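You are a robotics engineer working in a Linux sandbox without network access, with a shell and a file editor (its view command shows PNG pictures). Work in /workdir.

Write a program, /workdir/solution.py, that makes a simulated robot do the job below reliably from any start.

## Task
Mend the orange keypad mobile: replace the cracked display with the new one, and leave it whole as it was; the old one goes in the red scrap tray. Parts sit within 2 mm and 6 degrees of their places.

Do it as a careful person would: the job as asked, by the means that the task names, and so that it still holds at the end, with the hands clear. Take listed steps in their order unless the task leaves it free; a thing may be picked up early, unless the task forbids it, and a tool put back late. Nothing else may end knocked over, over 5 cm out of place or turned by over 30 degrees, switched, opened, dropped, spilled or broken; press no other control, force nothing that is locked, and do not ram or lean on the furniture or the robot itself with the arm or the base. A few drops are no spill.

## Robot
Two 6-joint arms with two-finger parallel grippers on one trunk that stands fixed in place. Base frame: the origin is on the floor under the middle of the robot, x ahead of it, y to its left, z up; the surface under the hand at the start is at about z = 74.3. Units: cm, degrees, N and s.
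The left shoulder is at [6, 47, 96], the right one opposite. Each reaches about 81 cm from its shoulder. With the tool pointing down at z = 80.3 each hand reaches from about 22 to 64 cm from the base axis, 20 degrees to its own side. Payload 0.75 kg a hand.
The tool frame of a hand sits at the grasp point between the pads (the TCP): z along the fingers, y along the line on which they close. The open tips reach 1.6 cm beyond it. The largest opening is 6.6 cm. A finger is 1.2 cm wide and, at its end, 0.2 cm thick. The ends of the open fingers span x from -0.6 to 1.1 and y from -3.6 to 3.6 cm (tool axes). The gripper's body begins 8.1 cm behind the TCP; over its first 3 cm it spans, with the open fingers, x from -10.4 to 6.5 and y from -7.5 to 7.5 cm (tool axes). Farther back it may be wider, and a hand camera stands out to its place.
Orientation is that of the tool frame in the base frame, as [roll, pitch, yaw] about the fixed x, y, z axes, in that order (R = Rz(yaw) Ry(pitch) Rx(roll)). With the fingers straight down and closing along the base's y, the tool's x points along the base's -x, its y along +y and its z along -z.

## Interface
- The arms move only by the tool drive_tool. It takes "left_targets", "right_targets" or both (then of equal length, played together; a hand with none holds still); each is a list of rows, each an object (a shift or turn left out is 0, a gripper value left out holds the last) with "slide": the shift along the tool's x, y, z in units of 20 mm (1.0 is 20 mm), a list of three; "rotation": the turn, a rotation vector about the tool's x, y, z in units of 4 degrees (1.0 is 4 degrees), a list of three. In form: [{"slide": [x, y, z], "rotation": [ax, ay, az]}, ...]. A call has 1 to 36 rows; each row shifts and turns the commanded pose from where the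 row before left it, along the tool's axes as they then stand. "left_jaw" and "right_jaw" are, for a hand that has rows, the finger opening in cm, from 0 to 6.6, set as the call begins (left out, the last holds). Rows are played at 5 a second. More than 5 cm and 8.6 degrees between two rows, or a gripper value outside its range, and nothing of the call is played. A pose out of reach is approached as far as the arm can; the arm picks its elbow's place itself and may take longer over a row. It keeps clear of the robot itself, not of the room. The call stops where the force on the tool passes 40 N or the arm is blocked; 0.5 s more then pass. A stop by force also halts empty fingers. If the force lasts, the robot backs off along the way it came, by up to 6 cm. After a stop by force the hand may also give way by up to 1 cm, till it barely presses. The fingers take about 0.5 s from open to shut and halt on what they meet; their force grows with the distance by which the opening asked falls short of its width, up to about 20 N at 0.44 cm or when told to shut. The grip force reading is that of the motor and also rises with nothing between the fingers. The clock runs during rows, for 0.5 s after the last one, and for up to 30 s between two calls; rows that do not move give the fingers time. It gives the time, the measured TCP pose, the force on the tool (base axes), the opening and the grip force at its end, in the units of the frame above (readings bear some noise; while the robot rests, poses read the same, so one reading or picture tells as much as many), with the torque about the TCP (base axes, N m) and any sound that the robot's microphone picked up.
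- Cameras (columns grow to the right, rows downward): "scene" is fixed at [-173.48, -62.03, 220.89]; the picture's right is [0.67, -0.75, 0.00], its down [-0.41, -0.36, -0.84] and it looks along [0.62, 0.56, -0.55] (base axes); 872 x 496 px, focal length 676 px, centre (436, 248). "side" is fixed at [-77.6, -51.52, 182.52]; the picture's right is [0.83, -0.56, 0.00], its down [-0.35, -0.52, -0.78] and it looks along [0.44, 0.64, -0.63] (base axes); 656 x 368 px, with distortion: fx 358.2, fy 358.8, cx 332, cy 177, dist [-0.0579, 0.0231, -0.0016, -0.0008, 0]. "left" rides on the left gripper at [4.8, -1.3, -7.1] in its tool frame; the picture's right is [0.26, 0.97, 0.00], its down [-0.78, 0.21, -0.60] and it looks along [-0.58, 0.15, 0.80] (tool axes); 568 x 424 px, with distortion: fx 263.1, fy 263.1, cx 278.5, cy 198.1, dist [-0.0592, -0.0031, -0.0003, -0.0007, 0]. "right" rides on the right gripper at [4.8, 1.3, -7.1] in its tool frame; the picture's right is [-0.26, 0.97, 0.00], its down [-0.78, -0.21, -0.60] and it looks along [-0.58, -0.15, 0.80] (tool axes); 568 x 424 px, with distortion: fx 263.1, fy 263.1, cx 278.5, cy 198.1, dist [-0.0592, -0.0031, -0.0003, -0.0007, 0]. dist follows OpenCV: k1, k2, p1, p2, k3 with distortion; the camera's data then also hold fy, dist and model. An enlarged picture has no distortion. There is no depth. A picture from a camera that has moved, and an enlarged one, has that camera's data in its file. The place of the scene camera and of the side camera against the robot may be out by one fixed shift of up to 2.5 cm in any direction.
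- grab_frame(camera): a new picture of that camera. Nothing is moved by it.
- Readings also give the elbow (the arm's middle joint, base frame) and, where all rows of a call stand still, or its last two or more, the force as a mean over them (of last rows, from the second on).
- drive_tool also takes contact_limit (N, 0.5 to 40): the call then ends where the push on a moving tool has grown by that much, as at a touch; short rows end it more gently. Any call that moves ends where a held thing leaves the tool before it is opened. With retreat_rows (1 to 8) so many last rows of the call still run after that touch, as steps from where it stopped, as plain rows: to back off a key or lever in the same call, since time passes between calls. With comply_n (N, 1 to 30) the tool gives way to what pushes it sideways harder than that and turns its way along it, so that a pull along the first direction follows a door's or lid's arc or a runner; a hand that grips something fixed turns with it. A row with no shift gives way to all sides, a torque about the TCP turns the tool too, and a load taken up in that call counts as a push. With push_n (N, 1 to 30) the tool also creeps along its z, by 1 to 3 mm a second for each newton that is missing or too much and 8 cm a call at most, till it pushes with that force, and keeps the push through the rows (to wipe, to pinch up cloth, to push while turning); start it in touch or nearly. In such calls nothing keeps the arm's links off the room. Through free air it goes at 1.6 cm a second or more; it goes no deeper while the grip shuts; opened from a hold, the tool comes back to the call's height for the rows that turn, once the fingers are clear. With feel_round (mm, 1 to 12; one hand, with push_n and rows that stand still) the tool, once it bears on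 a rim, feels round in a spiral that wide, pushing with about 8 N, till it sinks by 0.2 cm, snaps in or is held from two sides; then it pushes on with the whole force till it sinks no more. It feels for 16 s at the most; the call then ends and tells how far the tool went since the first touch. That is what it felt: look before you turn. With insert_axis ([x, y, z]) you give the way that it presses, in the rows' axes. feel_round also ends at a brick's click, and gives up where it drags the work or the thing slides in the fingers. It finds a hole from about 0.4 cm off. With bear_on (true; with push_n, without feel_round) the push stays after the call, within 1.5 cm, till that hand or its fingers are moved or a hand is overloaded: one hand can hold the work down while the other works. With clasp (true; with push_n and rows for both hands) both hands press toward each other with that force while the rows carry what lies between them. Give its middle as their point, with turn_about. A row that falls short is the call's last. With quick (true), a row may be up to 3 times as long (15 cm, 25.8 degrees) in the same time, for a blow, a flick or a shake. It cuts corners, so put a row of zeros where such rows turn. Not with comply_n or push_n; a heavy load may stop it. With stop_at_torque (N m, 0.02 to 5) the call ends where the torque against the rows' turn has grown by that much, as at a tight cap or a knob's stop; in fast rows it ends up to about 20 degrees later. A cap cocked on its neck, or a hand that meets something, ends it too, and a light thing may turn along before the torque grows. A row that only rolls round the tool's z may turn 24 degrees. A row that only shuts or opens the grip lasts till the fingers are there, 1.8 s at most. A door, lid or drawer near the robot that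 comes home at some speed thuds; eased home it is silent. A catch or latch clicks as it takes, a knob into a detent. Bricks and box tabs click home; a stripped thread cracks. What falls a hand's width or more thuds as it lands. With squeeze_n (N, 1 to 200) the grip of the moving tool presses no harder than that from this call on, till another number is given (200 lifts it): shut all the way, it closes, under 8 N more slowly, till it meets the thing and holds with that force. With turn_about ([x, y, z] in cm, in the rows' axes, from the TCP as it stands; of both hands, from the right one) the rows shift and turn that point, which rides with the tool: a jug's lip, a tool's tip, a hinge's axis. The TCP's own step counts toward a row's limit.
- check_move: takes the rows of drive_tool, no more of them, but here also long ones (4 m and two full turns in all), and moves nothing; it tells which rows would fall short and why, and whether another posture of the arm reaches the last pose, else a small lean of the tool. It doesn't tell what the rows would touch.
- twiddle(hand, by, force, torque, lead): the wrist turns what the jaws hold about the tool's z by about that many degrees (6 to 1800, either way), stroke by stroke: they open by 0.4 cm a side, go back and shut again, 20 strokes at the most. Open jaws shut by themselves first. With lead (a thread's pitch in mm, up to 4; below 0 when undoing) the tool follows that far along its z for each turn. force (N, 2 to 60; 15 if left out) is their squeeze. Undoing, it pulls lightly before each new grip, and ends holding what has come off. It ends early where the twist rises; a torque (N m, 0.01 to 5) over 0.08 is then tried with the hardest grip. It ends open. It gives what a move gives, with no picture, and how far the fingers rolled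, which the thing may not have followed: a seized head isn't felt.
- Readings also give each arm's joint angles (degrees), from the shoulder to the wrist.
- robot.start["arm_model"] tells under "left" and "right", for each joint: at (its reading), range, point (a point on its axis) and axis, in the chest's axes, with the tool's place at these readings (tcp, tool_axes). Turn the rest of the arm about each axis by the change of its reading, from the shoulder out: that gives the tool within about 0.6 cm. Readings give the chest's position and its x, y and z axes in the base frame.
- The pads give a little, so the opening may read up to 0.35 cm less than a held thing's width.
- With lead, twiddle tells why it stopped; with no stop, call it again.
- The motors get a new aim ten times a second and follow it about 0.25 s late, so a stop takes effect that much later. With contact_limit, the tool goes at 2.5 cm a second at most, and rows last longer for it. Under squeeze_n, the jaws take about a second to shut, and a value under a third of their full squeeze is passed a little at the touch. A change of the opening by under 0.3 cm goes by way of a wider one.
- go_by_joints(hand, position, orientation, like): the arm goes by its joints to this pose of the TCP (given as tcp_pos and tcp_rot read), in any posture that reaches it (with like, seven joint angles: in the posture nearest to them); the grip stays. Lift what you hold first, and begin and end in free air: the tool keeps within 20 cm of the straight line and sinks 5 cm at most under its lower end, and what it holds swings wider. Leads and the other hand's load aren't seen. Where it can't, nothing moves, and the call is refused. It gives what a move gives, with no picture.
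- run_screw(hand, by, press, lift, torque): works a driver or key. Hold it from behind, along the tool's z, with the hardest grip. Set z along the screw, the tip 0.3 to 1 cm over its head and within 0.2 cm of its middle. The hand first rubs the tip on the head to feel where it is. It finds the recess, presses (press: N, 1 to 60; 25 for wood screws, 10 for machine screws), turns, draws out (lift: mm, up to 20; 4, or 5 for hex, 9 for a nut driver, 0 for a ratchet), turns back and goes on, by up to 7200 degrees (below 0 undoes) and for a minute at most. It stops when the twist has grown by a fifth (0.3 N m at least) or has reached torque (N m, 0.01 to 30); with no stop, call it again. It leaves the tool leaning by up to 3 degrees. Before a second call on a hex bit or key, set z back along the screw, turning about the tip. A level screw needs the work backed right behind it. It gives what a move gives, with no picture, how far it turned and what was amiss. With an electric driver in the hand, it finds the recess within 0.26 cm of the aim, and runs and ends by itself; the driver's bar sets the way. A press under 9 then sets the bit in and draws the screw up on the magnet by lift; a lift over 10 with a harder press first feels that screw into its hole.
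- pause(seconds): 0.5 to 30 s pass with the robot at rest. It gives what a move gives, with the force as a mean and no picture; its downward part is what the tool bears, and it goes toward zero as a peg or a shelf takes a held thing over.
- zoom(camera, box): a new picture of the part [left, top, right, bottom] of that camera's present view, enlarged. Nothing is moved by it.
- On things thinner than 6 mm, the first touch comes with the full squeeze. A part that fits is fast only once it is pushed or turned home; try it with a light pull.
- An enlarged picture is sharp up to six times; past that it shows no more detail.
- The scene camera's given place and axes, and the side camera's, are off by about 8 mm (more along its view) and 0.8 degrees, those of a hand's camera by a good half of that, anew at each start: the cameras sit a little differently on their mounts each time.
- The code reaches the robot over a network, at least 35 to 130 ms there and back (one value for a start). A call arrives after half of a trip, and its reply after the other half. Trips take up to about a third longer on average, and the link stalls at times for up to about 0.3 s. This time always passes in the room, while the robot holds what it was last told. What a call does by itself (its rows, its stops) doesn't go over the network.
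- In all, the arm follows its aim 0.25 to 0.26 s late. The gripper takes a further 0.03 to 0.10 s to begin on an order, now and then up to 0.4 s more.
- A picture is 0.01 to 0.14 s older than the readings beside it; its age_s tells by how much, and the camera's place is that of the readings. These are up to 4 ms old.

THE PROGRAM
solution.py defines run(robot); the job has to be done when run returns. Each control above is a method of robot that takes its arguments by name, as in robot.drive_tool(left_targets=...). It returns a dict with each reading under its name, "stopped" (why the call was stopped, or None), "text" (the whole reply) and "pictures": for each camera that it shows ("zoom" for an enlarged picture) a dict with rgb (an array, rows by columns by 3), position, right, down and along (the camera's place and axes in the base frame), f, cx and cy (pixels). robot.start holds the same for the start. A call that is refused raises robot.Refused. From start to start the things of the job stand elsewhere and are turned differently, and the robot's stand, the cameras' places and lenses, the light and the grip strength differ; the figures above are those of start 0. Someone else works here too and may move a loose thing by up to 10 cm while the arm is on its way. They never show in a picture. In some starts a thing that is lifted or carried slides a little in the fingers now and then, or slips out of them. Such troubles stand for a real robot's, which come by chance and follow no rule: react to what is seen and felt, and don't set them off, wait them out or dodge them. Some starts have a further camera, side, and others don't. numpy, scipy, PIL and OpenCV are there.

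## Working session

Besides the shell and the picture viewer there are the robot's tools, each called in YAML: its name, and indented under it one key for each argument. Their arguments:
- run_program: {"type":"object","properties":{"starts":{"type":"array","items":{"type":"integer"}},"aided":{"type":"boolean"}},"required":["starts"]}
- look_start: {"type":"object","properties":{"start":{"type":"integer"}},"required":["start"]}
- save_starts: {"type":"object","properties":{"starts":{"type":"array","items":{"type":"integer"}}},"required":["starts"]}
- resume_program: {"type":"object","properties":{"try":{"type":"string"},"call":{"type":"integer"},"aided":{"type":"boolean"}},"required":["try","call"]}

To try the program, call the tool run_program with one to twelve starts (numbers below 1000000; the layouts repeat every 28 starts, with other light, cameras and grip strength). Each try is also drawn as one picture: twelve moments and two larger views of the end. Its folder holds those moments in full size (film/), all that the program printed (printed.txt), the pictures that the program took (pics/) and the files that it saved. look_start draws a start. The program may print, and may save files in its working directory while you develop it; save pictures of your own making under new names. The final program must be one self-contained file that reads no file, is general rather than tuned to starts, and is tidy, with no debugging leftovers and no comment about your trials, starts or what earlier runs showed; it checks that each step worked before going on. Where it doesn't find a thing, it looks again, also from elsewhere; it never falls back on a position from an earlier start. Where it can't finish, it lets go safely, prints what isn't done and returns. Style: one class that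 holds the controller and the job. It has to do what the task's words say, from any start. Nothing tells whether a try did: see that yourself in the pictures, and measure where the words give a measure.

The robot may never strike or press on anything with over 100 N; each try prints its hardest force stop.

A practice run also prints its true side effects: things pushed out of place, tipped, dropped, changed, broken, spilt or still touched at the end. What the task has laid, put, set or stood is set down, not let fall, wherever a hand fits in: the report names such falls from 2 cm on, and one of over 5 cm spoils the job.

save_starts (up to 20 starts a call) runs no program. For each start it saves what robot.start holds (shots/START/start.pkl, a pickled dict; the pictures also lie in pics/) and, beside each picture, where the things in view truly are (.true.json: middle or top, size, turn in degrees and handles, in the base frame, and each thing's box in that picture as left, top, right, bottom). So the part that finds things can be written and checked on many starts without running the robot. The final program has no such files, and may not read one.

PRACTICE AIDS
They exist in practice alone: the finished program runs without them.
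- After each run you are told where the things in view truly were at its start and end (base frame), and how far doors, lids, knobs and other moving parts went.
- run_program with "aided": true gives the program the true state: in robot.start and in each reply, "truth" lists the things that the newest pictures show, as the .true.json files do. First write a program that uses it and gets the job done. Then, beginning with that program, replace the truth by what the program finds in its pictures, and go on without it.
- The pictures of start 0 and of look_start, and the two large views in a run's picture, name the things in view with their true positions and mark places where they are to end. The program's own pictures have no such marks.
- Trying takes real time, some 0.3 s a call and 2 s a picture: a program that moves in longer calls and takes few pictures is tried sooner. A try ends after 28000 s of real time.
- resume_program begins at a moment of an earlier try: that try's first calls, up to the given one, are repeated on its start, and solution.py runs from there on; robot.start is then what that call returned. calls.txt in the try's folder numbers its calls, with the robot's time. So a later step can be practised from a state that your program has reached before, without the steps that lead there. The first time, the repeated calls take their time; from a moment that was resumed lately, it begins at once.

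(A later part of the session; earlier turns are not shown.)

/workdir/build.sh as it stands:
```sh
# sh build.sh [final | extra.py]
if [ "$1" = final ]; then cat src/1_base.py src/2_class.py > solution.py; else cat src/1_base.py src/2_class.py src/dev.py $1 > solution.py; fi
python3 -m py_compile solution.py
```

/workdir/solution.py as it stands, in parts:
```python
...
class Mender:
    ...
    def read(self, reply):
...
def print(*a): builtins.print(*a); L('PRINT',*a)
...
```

run_program:
  starts: [235,240,241,242,243,244,245,246,247,248,249,250]
  aided: true

```text
start 235: the program ran to its end; ended at 605 s after 584 calls; force stops 0; side effects: none; picture: runs/049_start235/film.png
truly, at the start (base frame, cm): new display middle [41.4, -22.7, 74.6], turned -97.0 degrees; front shell middle [45.0, -1.0, 76.9], turned -90.0 degrees; grey middle frame middle [45.0, -1.0, 77.3], turned -90.0 degrees; orange back cover middle [45.0, -1.0, 78.2], turned -90.0 degrees; red scrap tray top [32.0, -21.0, 74.7], turned -93.0 degrees; yellow cloth middle [46.0, -42.5, 75.5]; white spray pump middle [28.5, -39.3, 78.7], turned -90.0 degrees; red scrap tray middle [32.0, -21.0, 75.5], turned -93.0 degrees; white tray middle [67.8, -53.0, 75.5], turned -90.0 degrees; phone repair leaflet middle [71.3, -6.9, 87.3], turned -87.0 degrees
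truly, at the end (base frame, cm): new display middle [45.0, -4.2, 76.9], turned -90.0 degrees; blue main board middle [45.0, -1.0, 77.4], turned -90.0 degrees; green phone battery middle [45.0, 1.8, 77.8], turned -90.0 degrees; black speaker box middle [44.9, -4.4, 77.8], turned -90.0 degrees; camera module middle [45.0, -6.2, 77.8], turned -90.0 degrees; front shell middle [45.0, -1.0, 76.9], turned -90.0 degrees; grey middle frame middle [45.0, -1.0, 77.3], turned -90.0 degrees; orange back cover middle [45.0, -1.0, 78.2], turned -90.0 degrees; cracked display middle [32.0, -20.9, 75.0], turned -94.0 degrees; red scrap tray top [31.8, -21.1, 74.7], turned -93.0 degrees; white spray pump middle [28.5, -39.3, 78.7], turned -90.0 degrees; red scrap tray middle [31.8, -21.1, 75.5], turned -93.0 degrees; yellow cloth middle [46.0, -42.5, 75.5]
The new display is in, the phone is closed and the cracked display lies in the tray.

start 240: the program ran to its end; ended at 649 s after 624 calls; force stops 0; side effects: none; picture: runs/049_start240/film.png
truly, at the start (base frame, cm): new display middle [55.8, -19.8, 74.6], turned -91.0 degrees; front shell middle [50.0, -6.0, 76.9], turned -90.0 degrees; grey middle frame middle [50.0, -6.0, 77.3], turned -90.0 degrees; orange back cover middle [50.0, -6.0, 78.2], turned -90.0 degrees; red scrap tray top [44.1, -25.9, 74.7], turned -90.0 degrees; red scrap tray middle [44.1, -25.9, 75.5], turned -90.0 degrees; white spray pump middle [33.5, -44.3, 78.7], turned -90.0 degrees; yellow cloth middle [51.0, -47.5, 75.5]
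truly, at the end (base frame, cm): new display middle [50.0, -9.3, 76.9], turned -90.0 degrees; front shell middle [50.0, -6.0, 76.9], turned -90.0 degrees; grey middle frame middle [50.0, -6.0, 77.3], turned -90.0 degrees; orange back cover middle [50.0, -6.0, 78.2], turned -90.0 degrees; cracked display middle [44.3, -25.9, 75.0], turned -90.0 degrees; red scrap tray top [44.4, -25.9, 74.7], turned -90.0 degrees; white spray pump middle [33.5, -44.3, 78.7], turned -90.0 degrees; red scrap tray middle [44.4, -25.9, 75.5], turned -90.0 degrees; yellow cloth middle [51.0, -47.5, 75.5]
The new display is in, the phone is closed and the cracked display lies in the tray.

start 241: the program ran to its end; ended at 686 s after 639 calls; force stops 0; side effects: none; picture: runs/049_start241/film.png
truly, at the start (base frame, cm): new display middle [51.3, -5.2, 75.0], turned -123.0 degrees; front shell middle [45.0, 9.0, 76.9], turned -90.0 degrees; grey middle frame middle [45.0, 9.0, 77.3], turned -90.0 degrees; orange back cover middle [45.0, 9.0, 78.2], turned -90.0 degrees; red scrap tray top [32.0, -11.0, 74.7], turned -93.0 degrees; red scrap tray middle [32.0, -11.0, 75.5], turned -93.0 degrees; white spray pump middle [28.5, -29.3, 78.7], turned -90.0 degrees; yellow cloth middle [46.0, -32.5, 75.5]; phone repair leaflet middle [73.6, 5.0, 87.3], turned -96.0 degrees
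truly, at the end (base frame, cm): new display middle [45.0, 5.7, 76.9], turned -90.0 degrees; blue main board middle [45.0, 9.0, 77.4], turned -90.0 degrees; green phone battery middle [45.0, 11.9, 77.8], turned -90.0 degrees; black speaker box middle [45.0, 5.6, 77.8], turned -90.0 degrees; camera module middle [45.0, 3.8, 77.8], turned -89.0 degrees; front shell middle [45.0, 9.0, 76.9], turned -90.0 degrees; grey middle frame middle [45.0, 9.0, 77.3], turned -90.0 degrees; orange back cover middle [45.0, 9.0, 78.2], turned -90.0 degrees; cracked display middle [32.0, -10.8, 75.0], turned -92.0 degrees; red scrap tray top [32.0, -11.0, 74.7], turned -93.0 degrees; white spray pump middle [28.5, -29.3, 78.7], turned -90.0 degrees; yellow cloth middle [46.0, -32.5, 75.5]; red scrap tray middle [32.0, -11.0, 75.5], turned -93.0 degrees
Trying again: the fingers missed the middle frame.
Trying again: the middle frame is not where it was.
The new display is in, the phone is closed and the cracked display lies in the tray.

start 242: the program ran to its end; ended at 681 s after 656 calls; force stops 0; side effects: none; picture: runs/049_start242/film.png
truly, at the start (base frame, cm): new display middle [49.2, -11.6, 75.1], turned -95.0 degrees; front shell middle [45.0, 4.0, 76.9], turned -90.0 degrees; grey middle frame middle [45.0, 4.0, 77.3], turned -90.0 degrees; orange back cover middle [45.0, 4.0, 78.2], turned -90.0 degrees; red scrap tray top [32.0, -16.0, 74.7], turned -93.0 degrees; red scrap tray middle [32.0, -16.0, 75.5], turned -93.0 degrees; white spray pump middle [28.5, -34.3, 78.7], turned -90.0 degrees
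truly, at the end (base frame, cm): new display middle [45.0, 0.8, 76.9], turned -90.0 degrees; blue main board middle [45.0, 4.0, 77.4], turned -90.0 degrees; green phone battery middle [45.0, 6.9, 77.8], turned -90.0 degrees; black speaker box middle [45.0, 0.6, 77.8], turned -90.0 degrees; camera module middle [44.9, -1.2, 77.8], turned -90.0 degrees; front shell middle [45.0, 4.0, 76.9], turned -90.0 degrees; grey middle frame middle [45.0, 4.0, 77.3], turned -90.0 degrees; orange back cover middle [45.0, 4.0, 78.2], turned -90.0 degrees; cracked display middle [31.9, -16.0, 75.0], turned -93.0 degrees; red scrap tray top [31.8, -16.0, 74.7], turned -93.0 degrees; white spray pump middle [28.5, -34.3, 78.7], turned -90.0 degrees; yellow cloth middle [46.0, -37.5, 75.5]; red scrap tray middle [31.8, -16.0, 75.5], turned -93.0 degrees
The new display is in, the phone is closed and the cracked display lies in the tray.

start 243: the program ran to its end; ended at 722 s after 686 calls; force stops 0; side effects: none; picture: runs/049_start243/film.png
truly, at the start (base frame, cm): new display middle [52.8, -20.7, 75.1], turned -100.0 degrees; front shell middle [45.0, -1.0, 76.9], turned -90.0 degrees; grey middle frame middle [45.0, -1.0, 77.3], turned -90.0 degrees; orange back cover middle [45.0, -1.0, 78.2], turned -90.0 degrees; red scrap tray top [32.0, -21.0, 74.7], turned -93.0 degrees; red scrap tray middle [32.0, -21.0, 75.5], turned -93.0 degrees; white spray pump middle [28.5, -39.3, 78.7], turned -90.0 degrees; yellow cloth middle [46.0, -42.5, 75.5]; phone repair leaflet middle [74.1, -10.1, 87.3], turned -82.0 degrees
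truly, at the end (base frame, cm): new display middle [45.0, -4.3, 76.9], turned -90.0 degrees; front shell middle [45.0, -1.0, 76.9], turned -90.0 degrees; grey middle frame middle [45.0, -1.0, 77.3], turned -90.0 degrees; orange back cover middle [45.0, -1.0, 78.2], turned -90.0 degrees; cracked display middle [32.0, -20.9, 75.0], turned -93.0 degrees; red scrap tray top [32.0, -21.0, 74.7], turned -93.0 degrees; white spray pump middle [28.5, -39.3, 78.7], turned -90.0 degrees; red scrap tray middle [32.0, -21.0, 75.5], turned -93.0 degrees; yellow cloth middle [46.0, -42.5, 75.5]
Trying again: the main board slipped out of the fingers.
The new display is in, the phone is closed and the cracked display lies in the tray.

start 244: the program ran to its end; ended at 649 s after 611 calls; force stops 0; side effects: none; picture: runs/049_start244/film.png
truly, at the start (base frame, cm): new display middle [49.2, -14.7, 74.9], turned -53.0 degrees; front shell middle [45.0, -1.0, 76.9], turned -90.0 degrees; grey middle frame middle [45.0, -1.0, 77.3], turned -90.0 degrees; orange back cover middle [45.0, -1.0, 78.2], turned -90.0 degrees; red scrap tray top [32.0, -21.0, 74.7], turned -93.0 degrees; yellow cloth middle [46.0, -42.5, 75.5]; white spray pump middle [28.5, -39.3, 78.7], turned -90.0 degrees; red scrap tray middle [32.0, -21.0, 75.5], turned -93.0 degrees; white tray middle [67.8, -53.0, 75.5], turned -90.0 degrees; phone repair leaflet middle [74.2, -0.8, 87.3], turned -97.0 degrees
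truly, at the end (base frame, cm): new display middle [45.0, -4.2, 76.9], turned -90.0 degrees; front shell middle [45.0, -1.0, 76.9], turned -90.0 degrees; grey middle frame middle [45.0, -1.0, 77.3], turned -90.0 degrees; orange back cover middle [45.0, -1.0, 78.2], turned -90.0 degrees; cracked display middle [32.1, -20.9, 75.0], turned -93.0 degrees; red scrap tray top [31.8, -21.0, 74.7], turned -93.0 degrees; white spray pump middle [28.5, -39.3, 78.7], turned -90.0 degrees; red scrap tray middle [31.8, -21.0, 75.5], turned -93.0 degrees; yellow cloth middle [46.0, -42.5, 75.5]
The new display is in, the phone is closed and the cracked display lies in the tray.

start 245: the program ran to its end; ended at 669 s after 628 calls; force stops 0; side effects: none; picture: runs/049_start245/film.png
truly, at the start (base frame, cm): new display middle [57.7, -18.9, 74.6], turned -57.0 degrees; front shell middle [50.0, -6.0, 76.9], turned -90.0 degrees; grey middle frame middle [50.0, -6.0, 77.3], turned -90.0 degrees; orange back cover middle [50.0, -6.0, 78.2], turned -90.0 degrees; red scrap tray top [43.0, -26.9, 74.7], turned 95.0 degrees; white spray pump middle [33.5, -44.3, 78.7], turned -90.0 degrees; red scrap tray middle [43.0, -26.9, 75.5], turned 95.0 degrees; yellow cloth middle [51.0, -47.5, 75.5]
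truly, at the end (base frame, cm): new display middle [50.0, -9.2, 76.9], turned -90.0 degrees; front shell middle [50.0, -6.0, 76.9], turned -90.0 degrees; grey middle frame middle [50.0, -6.0, 77.3], turned -90.0 degrees; orange back cover middle [50.0, -6.0, 78.2], turned -90.0 degrees; cracked display middle [42.8, -27.0, 75.0], turned -85.0 degrees; red scrap tray top [42.7, -26.9, 74.7], turned 95.0 degrees; white spray pump middle [33.5, -44.3, 78.7], turned -90.0 degrees; red scrap tray middle [42.7, -26.9, 75.5], turned 95.0 degrees; yellow cloth middle [51.0, -47.5, 75.5]
The new display is in, the phone is closed and the cracked display lies in the tray.

start 246: the program ran to its end; ended at 772 s after 717 calls; force stops 0; side effects: none; picture: runs/049_start246/film.png
truly, at the start (base frame, cm): new display middle [52.9, -28.4, 75.1], turned -90.0 degrees; front shell middle [50.0, -6.0, 76.9], turned -90.0 degrees; grey middle frame middle [50.0, -6.0, 77.3], turned -90.0 degrees; orange back cover middle [50.0, -6.0, 78.2], turned -90.0 degrees; red scrap tray top [37.0, -26.0, 74.7], turned -93.0 degrees; white spray pump middle [33.5, -44.3, 78.7], turned -90.0 degrees; red scrap tray middle [37.0, -26.0, 75.5], turned -93.0 degrees; yellow cloth middle [51.0, -47.5, 75.5]; phone repair leaflet middle [79.8, -16.5, 87.3], turned -84.0 degrees
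truly, at the end (base frame, cm): new display middle [50.0, -9.2, 76.9], turned -90.0 degrees; front shell middle [50.0, -6.0, 76.9], turned -90.0 degrees; grey middle frame middle [50.0, -6.0, 77.3], turned -90.0 degrees; orange back cover middle [50.0, -6.0, 78.2], turned -90.0 degrees; cracked display middle [37.3, -25.9, 75.0], turned -93.0 degrees; red scrap tray top [36.9, -26.0, 74.7], turned -93.0 degrees; white spray pump middle [33.5, -44.3, 78.7], turned -90.0 degrees; red scrap tray middle [36.9, -26.0, 75.5], turned -93.0 degrees; yellow cloth middle [51.0, -47.5, 75.5]
Trying again: the middle frame is not where it was.
The new display is in, the phone is closed and the cracked display lies in the tray.

start 247: the program ran to its end; ended at 622 s after 602 calls; force stops 0; side effects: none; picture: runs/049_start247/film.png
truly, at the start (base frame, cm): new display middle [49.1, 0.2, 74.6], turned -82.0 degrees; front shell middle [45.0, 14.0, 76.9], turned -90.0 degrees; grey middle frame middle [45.0, 14.0, 77.3], turned -90.0 degrees; orange back cover middle [45.0, 14.0, 78.2], turned -90.0 degrees; red scrap tray top [32.0, -6.0, 74.7], turned -93.0 degrees; white spray pump middle [28.5, -24.3, 78.7], turned -90.0 degrees; red scrap tray middle [32.0, -6.0, 75.5], turned -93.0 degrees; yellow cloth middle [46.0, -27.5, 75.5]
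truly, at the end (base frame, cm): new display middle [45.0, 10.8, 76.9], turned -90.0 degrees; blue main board middle [45.0, 14.0, 77.4], turned -90.0 degrees; green phone battery middle [45.0, 16.9, 77.8], turned -90.0 degrees; black speaker box middle [45.0, 10.6, 77.8], turned -90.0 degrees; camera module middle [45.0, 8.8, 77.8], turned -90.0 degrees; front shell middle [45.0, 14.0, 76.9], turned -90.0 degrees; grey middle frame middle [45.0, 14.0, 77.3], turned -90.0 degrees; orange back cover middle [45.0, 14.0, 78.2], turned -90.0 degrees; cracked display middle [31.9, -6.1, 75.0], turned -93.0 degrees; red scrap tray top [32.1, -6.1, 74.7], turned -93.0 degrees; white spray pump middle [28.5, -24.3, 78.7], turned -90.0 degrees; yellow cloth middle [46.0, -27.5, 75.5]; red scrap tray middle [32.1, -6.1, 75.5], turned -93.0 degrees; white tray middle [67.8, -38.0, 75.5], turned -90.0 degrees
The new display is in, the phone is closed and the cracked display lies in the tray.

start 248: the program ran to its end; ended at 653 s after 628 calls; force stops 0; side effects: none; picture: runs/049_start248/film.png
truly, at the start (base frame, cm): new display middle [50.7, -21.9, 75.1], turned -99.0 degrees; front shell middle [45.0, -6.0, 76.9], turned -90.0 degrees; grey middle frame middle [45.0, -6.0, 77.3], turned -90.0 degrees; orange back cover middle [45.0, -6.0, 78.2], turned -90.0 degrees; red scrap tray top [32.0, -26.0, 74.7], turned -93.0 degrees; white spray pump middle [28.5, -44.3, 78.7], turned -90.0 degrees; red scrap tray middle [32.0, -26.0, 75.5], turned -93.0 degrees; yellow cloth middle [46.0, -47.5, 75.5]; phone repair leaflet middle [74.2, -16.5, 87.3], turned -94.0 degrees
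truly, at the end (base frame, cm): new display middle [45.0, -9.2, 76.9], turned -90.0 degrees; front shell middle [45.0, -6.0, 76.9], turned -90.0 degrees; grey middle frame middle [45.0, -6.0, 77.3], turned -90.0 degrees; orange back cover middle [45.0, -6.0, 78.2], turned -90.0 degrees; cracked display middle [32.2, -25.8, 75.0], turned -94.0 degrees; red scrap tray top [31.8, -26.0, 74.7], turned -93.0 degrees; white spray pump middle [28.5, -44.3, 78.7], turned -90.0 degrees; red scrap tray middle [31.8, -26.0, 75.5], turned -93.0 degrees; yellow cloth middle [46.0, -47.5, 75.5]
The new display is in, the phone is closed and the cracked display lies in the tray.

start 249: the program ran to its end; ended at 653 s after 616 calls; force stops 0; side effects: none; picture: runs/049_start249/film.png
truly, at the start (base frame, cm): new display middle [44.7, -12.2, 75.2], turned -78.0 degrees; front shell middle [45.0, 4.0, 76.9], turned -90.0 degrees; grey middle frame middle [45.0, 4.0, 77.3], turned -90.0 degrees; orange back cover middle [45.0, 4.0, 78.2], turned -90.0 degrees; red scrap tray top [32.0, -16.0, 74.7], turned -93.0 degrees; white spray pump middle [28.5, -34.3, 78.7], turned -90.0 degrees; red scrap tray middle [32.0, -16.0, 75.5], turned -93.0 degrees; yellow cloth middle [46.0, -37.5, 75.5]; phone repair leaflet middle [73.8, 9.4, 87.3], turned -84.0 degrees
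truly, at the end (base frame, cm): new display middle [45.0, 0.8, 76.9], turned -90.0 degrees; blue main board middle [45.0, 4.0, 77.4], turned -90.0 degrees; green phone battery middle [45.0, 6.9, 77.8], turned -90.0 degrees; black speaker box middle [44.9, 0.5, 77.8], turned -90.0 degrees; camera module middle [44.9, -1.2, 77.8], turned -90.0 degrees; front shell middle [45.0, 4.0, 76.9], turned -90.0 degrees; grey middle frame middle [45.0, 4.0, 77.3], turned -90.0 degrees; orange back cover middle [45.0, 4.0, 78.2], turned -90.0 degrees; cracked display middle [31.9, -15.9, 75.0], turned -94.0 degrees; red scrap tray top [31.9, -16.0, 74.7], turned -93.0 degrees; white spray pump middle [28.5, -34.3, 78.7], turned -90.0 degrees; yellow cloth middle [46.0, -37.5, 75.5]; red scrap tray middle [31.9, -16.0, 75.5], turned -93.0 degrees
The new display is in, the phone is closed and the cracked display lies in the tray.

start 250: the program ran to its end; ended at 886 s after 790 calls; force stops 0; side effects: none; picture: runs/049_start250/film.png
truly, at the start (base frame, cm): new display middle [37.4, -14.3, 74.6], turned -73.0 degrees; front shell middle [45.0, -6.0, 76.9], turned -90.0 degrees; grey middle frame middle [45.0, -6.0, 77.3], turned -90.0 degrees; orange back cover middle [45.0, -6.0, 78.2], turned -90.0 degrees; red scrap tray top [32.0, -26.0, 74.7], turned -93.0 degrees; white spray pump middle [28.5, -44.3, 78.7], turned -90.0 degrees; red scrap tray middle [32.0, -26.0, 75.5], turned -93.0 degrees; yellow cloth middle [46.0, -47.5, 75.5]; phone repair leaflet middle [73.5, -2.9, 87.3], turned -98.0 degrees
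truly, at the end (base frame, cm): new display middle [45.0, -9.3, 76.9], turned -90.0 degrees; front shell middle [45.0, -6.0, 76.9], turned -90.0 degrees; grey middle frame middle [45.0, -6.0, 77.3], turned -90.0 degrees; orange back cover middle [45.0, -6.0, 78.2], turned -90.0 degrees; cracked display middle [32.2, -26.0, 75.0], turned -94.0 degrees; red scrap tray top [31.9, -26.0, 74.7], turned -93.0 degrees; white spray pump middle [28.5, -44.3, 78.7], turned -90.0 degrees; red scrap tray middle [31.9, -26.0, 75.5], turned -93.0 degrees; yellow cloth middle [46.0, -47.5, 75.5]
Trying again: the camera module is not where it was.
The new display is in, the phone is closed and the cracked display lies in the tray.
```

```bash
cd /workdir && python3 sm.py 049 | sed 's/ snap//g; s/ pop//g; s/| [a-z]*<[a-z] [lr]1[05] in[12] //g' | cut -c1-300; grep -n -A30 "camera module is not where" runs/049_start250/log.txt | grep -v -e aim -e " fix " | sed 's/  */ /g' | cut -c1-165 | head -24; sh build.sh final; python3 -m pyflakes solution.py 2>&1 | head; awk 'length>122' solution.py | wc -l; wc -l solution.py
```

```text
049_start235 14 picks: new<l r10 in1 | END t 605.2 calls 584 pics 119 cpu 30
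049_start240 14 picks: new<l r15 in1 | boar<m r10 c5.9 in1 | came<m r15 in3 | cove<m r15 in3 | END t 648.7 calls 624 pics 123 cpu 31
049_start241 16 picks: new<l r30 c3.5 in1 | fram<m l15 !the fingers missed the middle frame. | fram<m l10 c4.4 !the middle frame is not where it was. | fram<l l10 c4.8 in2 | END t 686.4 calls 639 pics 128 cpu 38
049_start242 16 picks: cove<s l15 s3 | END t 680.6 calls 656 pics 133 cpu 33
049_start243 15 picks: new<l r10 c4.2 in1 | boar<m r15 !the main board slipped out of the fingers. | boar<l r20 c7.3 in1 | fram<m r15 in3 | cove<m l20 in4 | END t 721.6 calls 686 pics 129 cpu 37
049_start244 14 picks: new<l r15 in1 | batt<m r15 in3 | END t 649.0 calls 611 pics 122 cpu 31
049_start245 15 picks: new<l r0 c5.4 | batt<m r20 in2 | END t 668.6 calls 628 pics 128 cpu 34
049_start246 17 picks: batt<s r15 s3 | new<l r15 | fram<m r15 !the middle frame is not where it was. | spea<m r15 s3 in3 | cove<m r15 in5 | END t 772.1 calls 717 pics 136 cpu 40
049_start247 14 picks: new<l l20 in1 | fram<m l15 in3 | END t 622.5 calls 602 pics 123 cpu 33
049_start248 14 picks: new<l r10 in3 | fram<m r15 in3 | END t 652.9 calls 628 pics 123 cpu 32
049_start249 15 picks: cove<s l15 s3 | fram<m l15 in3 | END t 653.4 calls 616 pics 121 cpu 30
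049_start250 17 picks: fram<s r15 s3 | came<m r15 in4 | came<l r25 !the camera module is not where it was. | came<l r15 c4.2 | cove<m r15 in3 | END t 886.4 calls 790 pics 148 cpu 51
377:PRINT Trying again: the camera module is not where it was.
381- p96 see camera ok sh0.85 n81 col0.68 [ 5.47 -0.11 1.56 -2.31 -27. -0.4 ] d [ 0.22 -0.11 0.56 -2.31 -27. -0.4 ] TRUE 5.2,0.0 z1.0..2.4 y-2 t26
382- study camera
385- p98 see camera ok sh0.81 n71 col0.71 [ 5.5 -0.09 1.45 -3.61 -27.26 -2.29] d [-0.03 0.03 -0.12 -1.69 -0.23 -1.52] TRUE 5.2,0.0 z1.0..2.4 y-2 t26
388- p100 see camera ok sh0.83 n78 col0.76 [ 5.53 0.08 1.54 2.26 -26.03 -1.77] d [ 0.04 0.2 -0.04 4.09 1.01 -2.36] TRUE 5.2,0.0 z1.0..2.4 y-2 t26
391- p102 see camera ok sh0.84 n82 col0.54 [ 5.1 0.18 1.39 7.34 -9.03 -2.69] d [-0.41 0.29 0.02 8.84 18.01 -4.12] TRUE 5.2,0.0 z1.0..2.4 y-2 t26
394- p104 see camera ok sh0.88 n85 col0.49 [ 5.01 -0.1 1.32 -3.9 -6.38 6.03] d [-0.52 0.01 -0.01 -0.08 20.45 7.08] TRUE 5.2,0.0 z1.0..2.4 y-2 t26
395- studied [5.21 0. 1.74] up [-0.45 -0.03 0.89] t27 TRUE 5.2,0.0 z1.0..2.4 y-2 t26 cpu 12
396-== pick camera from loose t=632.5 call 542 cpu 40 right at [-0.08 0.02 0.68] dir 180 lean 15 cost 4.2
399- p106 see camera ok sh0.59 n57 col0.39 [ 4.76 0.08 1.49 0.1 -0.05 -5.16] d [-0.51 0.06 0.47 -2.99 26.34 -3.53] TRUE 5.2,0.0 z1.0..2.4 y-2 t26
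400- p106 see camera BAD sh0.40 n39 col0.44 [ 4.97 0.08 1.5 -0.01 -0.08 -4.45] d [-0.33 0.06 0.39 -2.93 26.33 -2.81] TRUE 5.2,0.0 z1.0..2.4 y-2 t26
401- p106 see camera ok sh0.86 n84 col0.64 [ 5.34 0.08 1.24 5.38 -22.15 -0.89] d [-0.11 0.06 -0.01 3.45 4.39 -0.21] TRUE 5.2,0.0 z1.0..2.4 y-2 t26
402- settle 9 [-0.02 0.06 -0.12 -0.22 0.05 -0.18]
403- shut w 1.08 tip [4.94 0.07 1.67]
404- p107 see camera ok sh1.00 n76 col0.66 [ 4.93 0.33 2.4 6.03 -22.29 -0.99] d [-0.05 0.01 0. -0.12 -1.05 0.09] TRUE 4.8,0.3 z2.1..3.6 y-1 t24
405- held w 1.08 grasp off [ 0.08 0.04 0.13 0.06 -1.19 0.2 ] clicks 1
406- carry to [ 4.5 -6.5 -2. -0. 0. -0. ]
407- p108 see camera ok sh0.96 n73 col0.62 [ 4.54 -6.41 0.18 0.17 -0.26 0.18] d [-0. 0. -0. -0.06 0.01 0.07] TRUE 4.5,-6.4 z0.3..1.4 y1 t3
python3.13: No module named pyflakes
3
2044 solution.py
```

```bash
cd /workdir && sh build.sh final && wc -l solution.py && awk 'length>120{print FILENAME":"FNR": "length}' solution.py && python3 - <<'E'
import ast,re
src=open('solution.py').read()
t=ast.parse(src)
names=set()
for n in t.body:
    if isinstance(n,(ast.FunctionDef,ast.ClassDef)): names.add(n.name)
    elif isinstance(n,ast.Assign):
        for x in n.targets:
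            for y in ast.walk(x):
                if isinstance(y,ast.Name): names.add(y.id)
    elif isinstance(n,(ast.Import,ast.ImportFrom)):
        for a in n.names: names.add((a.asname or a.name).split('.')[0])
    if isinstance(n,ast.ClassDef):
        for m in n.body:
            if isinstance(m,ast.FunctionDef): names.add(m.name)
for k in sorted(names):
    c=len(re.findall(r'\b'+re.escape(k)+r'\b',src))
    if c<2: print('unused',k)
# unused locals
for f in ast.walk(t):
    if isinstance(f,ast.FunctionDef):
        st={}; ld=set()
        for y in ast.walk(f):
            if isinstance(y,ast.Name):
                if isinstance(y.ctx,ast.Store): st[y.id]=y.lineno
                else: ld.add(y.id)
        for a in f.args.args:
            if a.arg not in ld and a.arg!='self': print('unused arg',f.name,a.arg)
        for k,l in st.items():
            if k not in ld and k!='_': print('unused local',f.name,k,l)
# attributes only stored
st={};ld=set()
for y in ast.walk(t):
    if isinstance(y,ast.Attribute):
        if isinstance(y.ctx,ast.Store): st[y.attr]=y.lineno
        else: ld.add(y.attr)
print([ (k,l) for k,l in st.items() if k not in ld])
print([n.name for n in t.body if isinstance(n,ast.ClassDef)])
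E
grep -n "print(\|open(\|pickle\|truth\|imwrite" solution.py
```

```text
2044 solution.py
solution.py:100: 121
solution.py:165: 121
solution.py:201: 121
solution.py:241: 121
solution.py:375: 122
solution.py:497: 121
solution.py:888: 121
solution.py:1091: 121
solution.py:1182: 122
solution.py:1216: 121
solution.py:1450: 121
solution.py:1453: 122
solution.py:1606: 123
solution.py:1636: 125
solution.py:1645: 121
solution.py:1696: 123
unused __init__
unused run
[]
['Mender']
1956:                print(f'Backing off: {trouble}.')
2021:                print(f'Trying again: {trouble}.')
2031:            print('The new display is in, the phone is closed and the cracked display lies in the tray.')
2034:            print(f'Not finished: {trouble}. Not in place: {left or "nothing"}.')
2040:            print(f'The hand could not be taken clear: {trouble}.')
```

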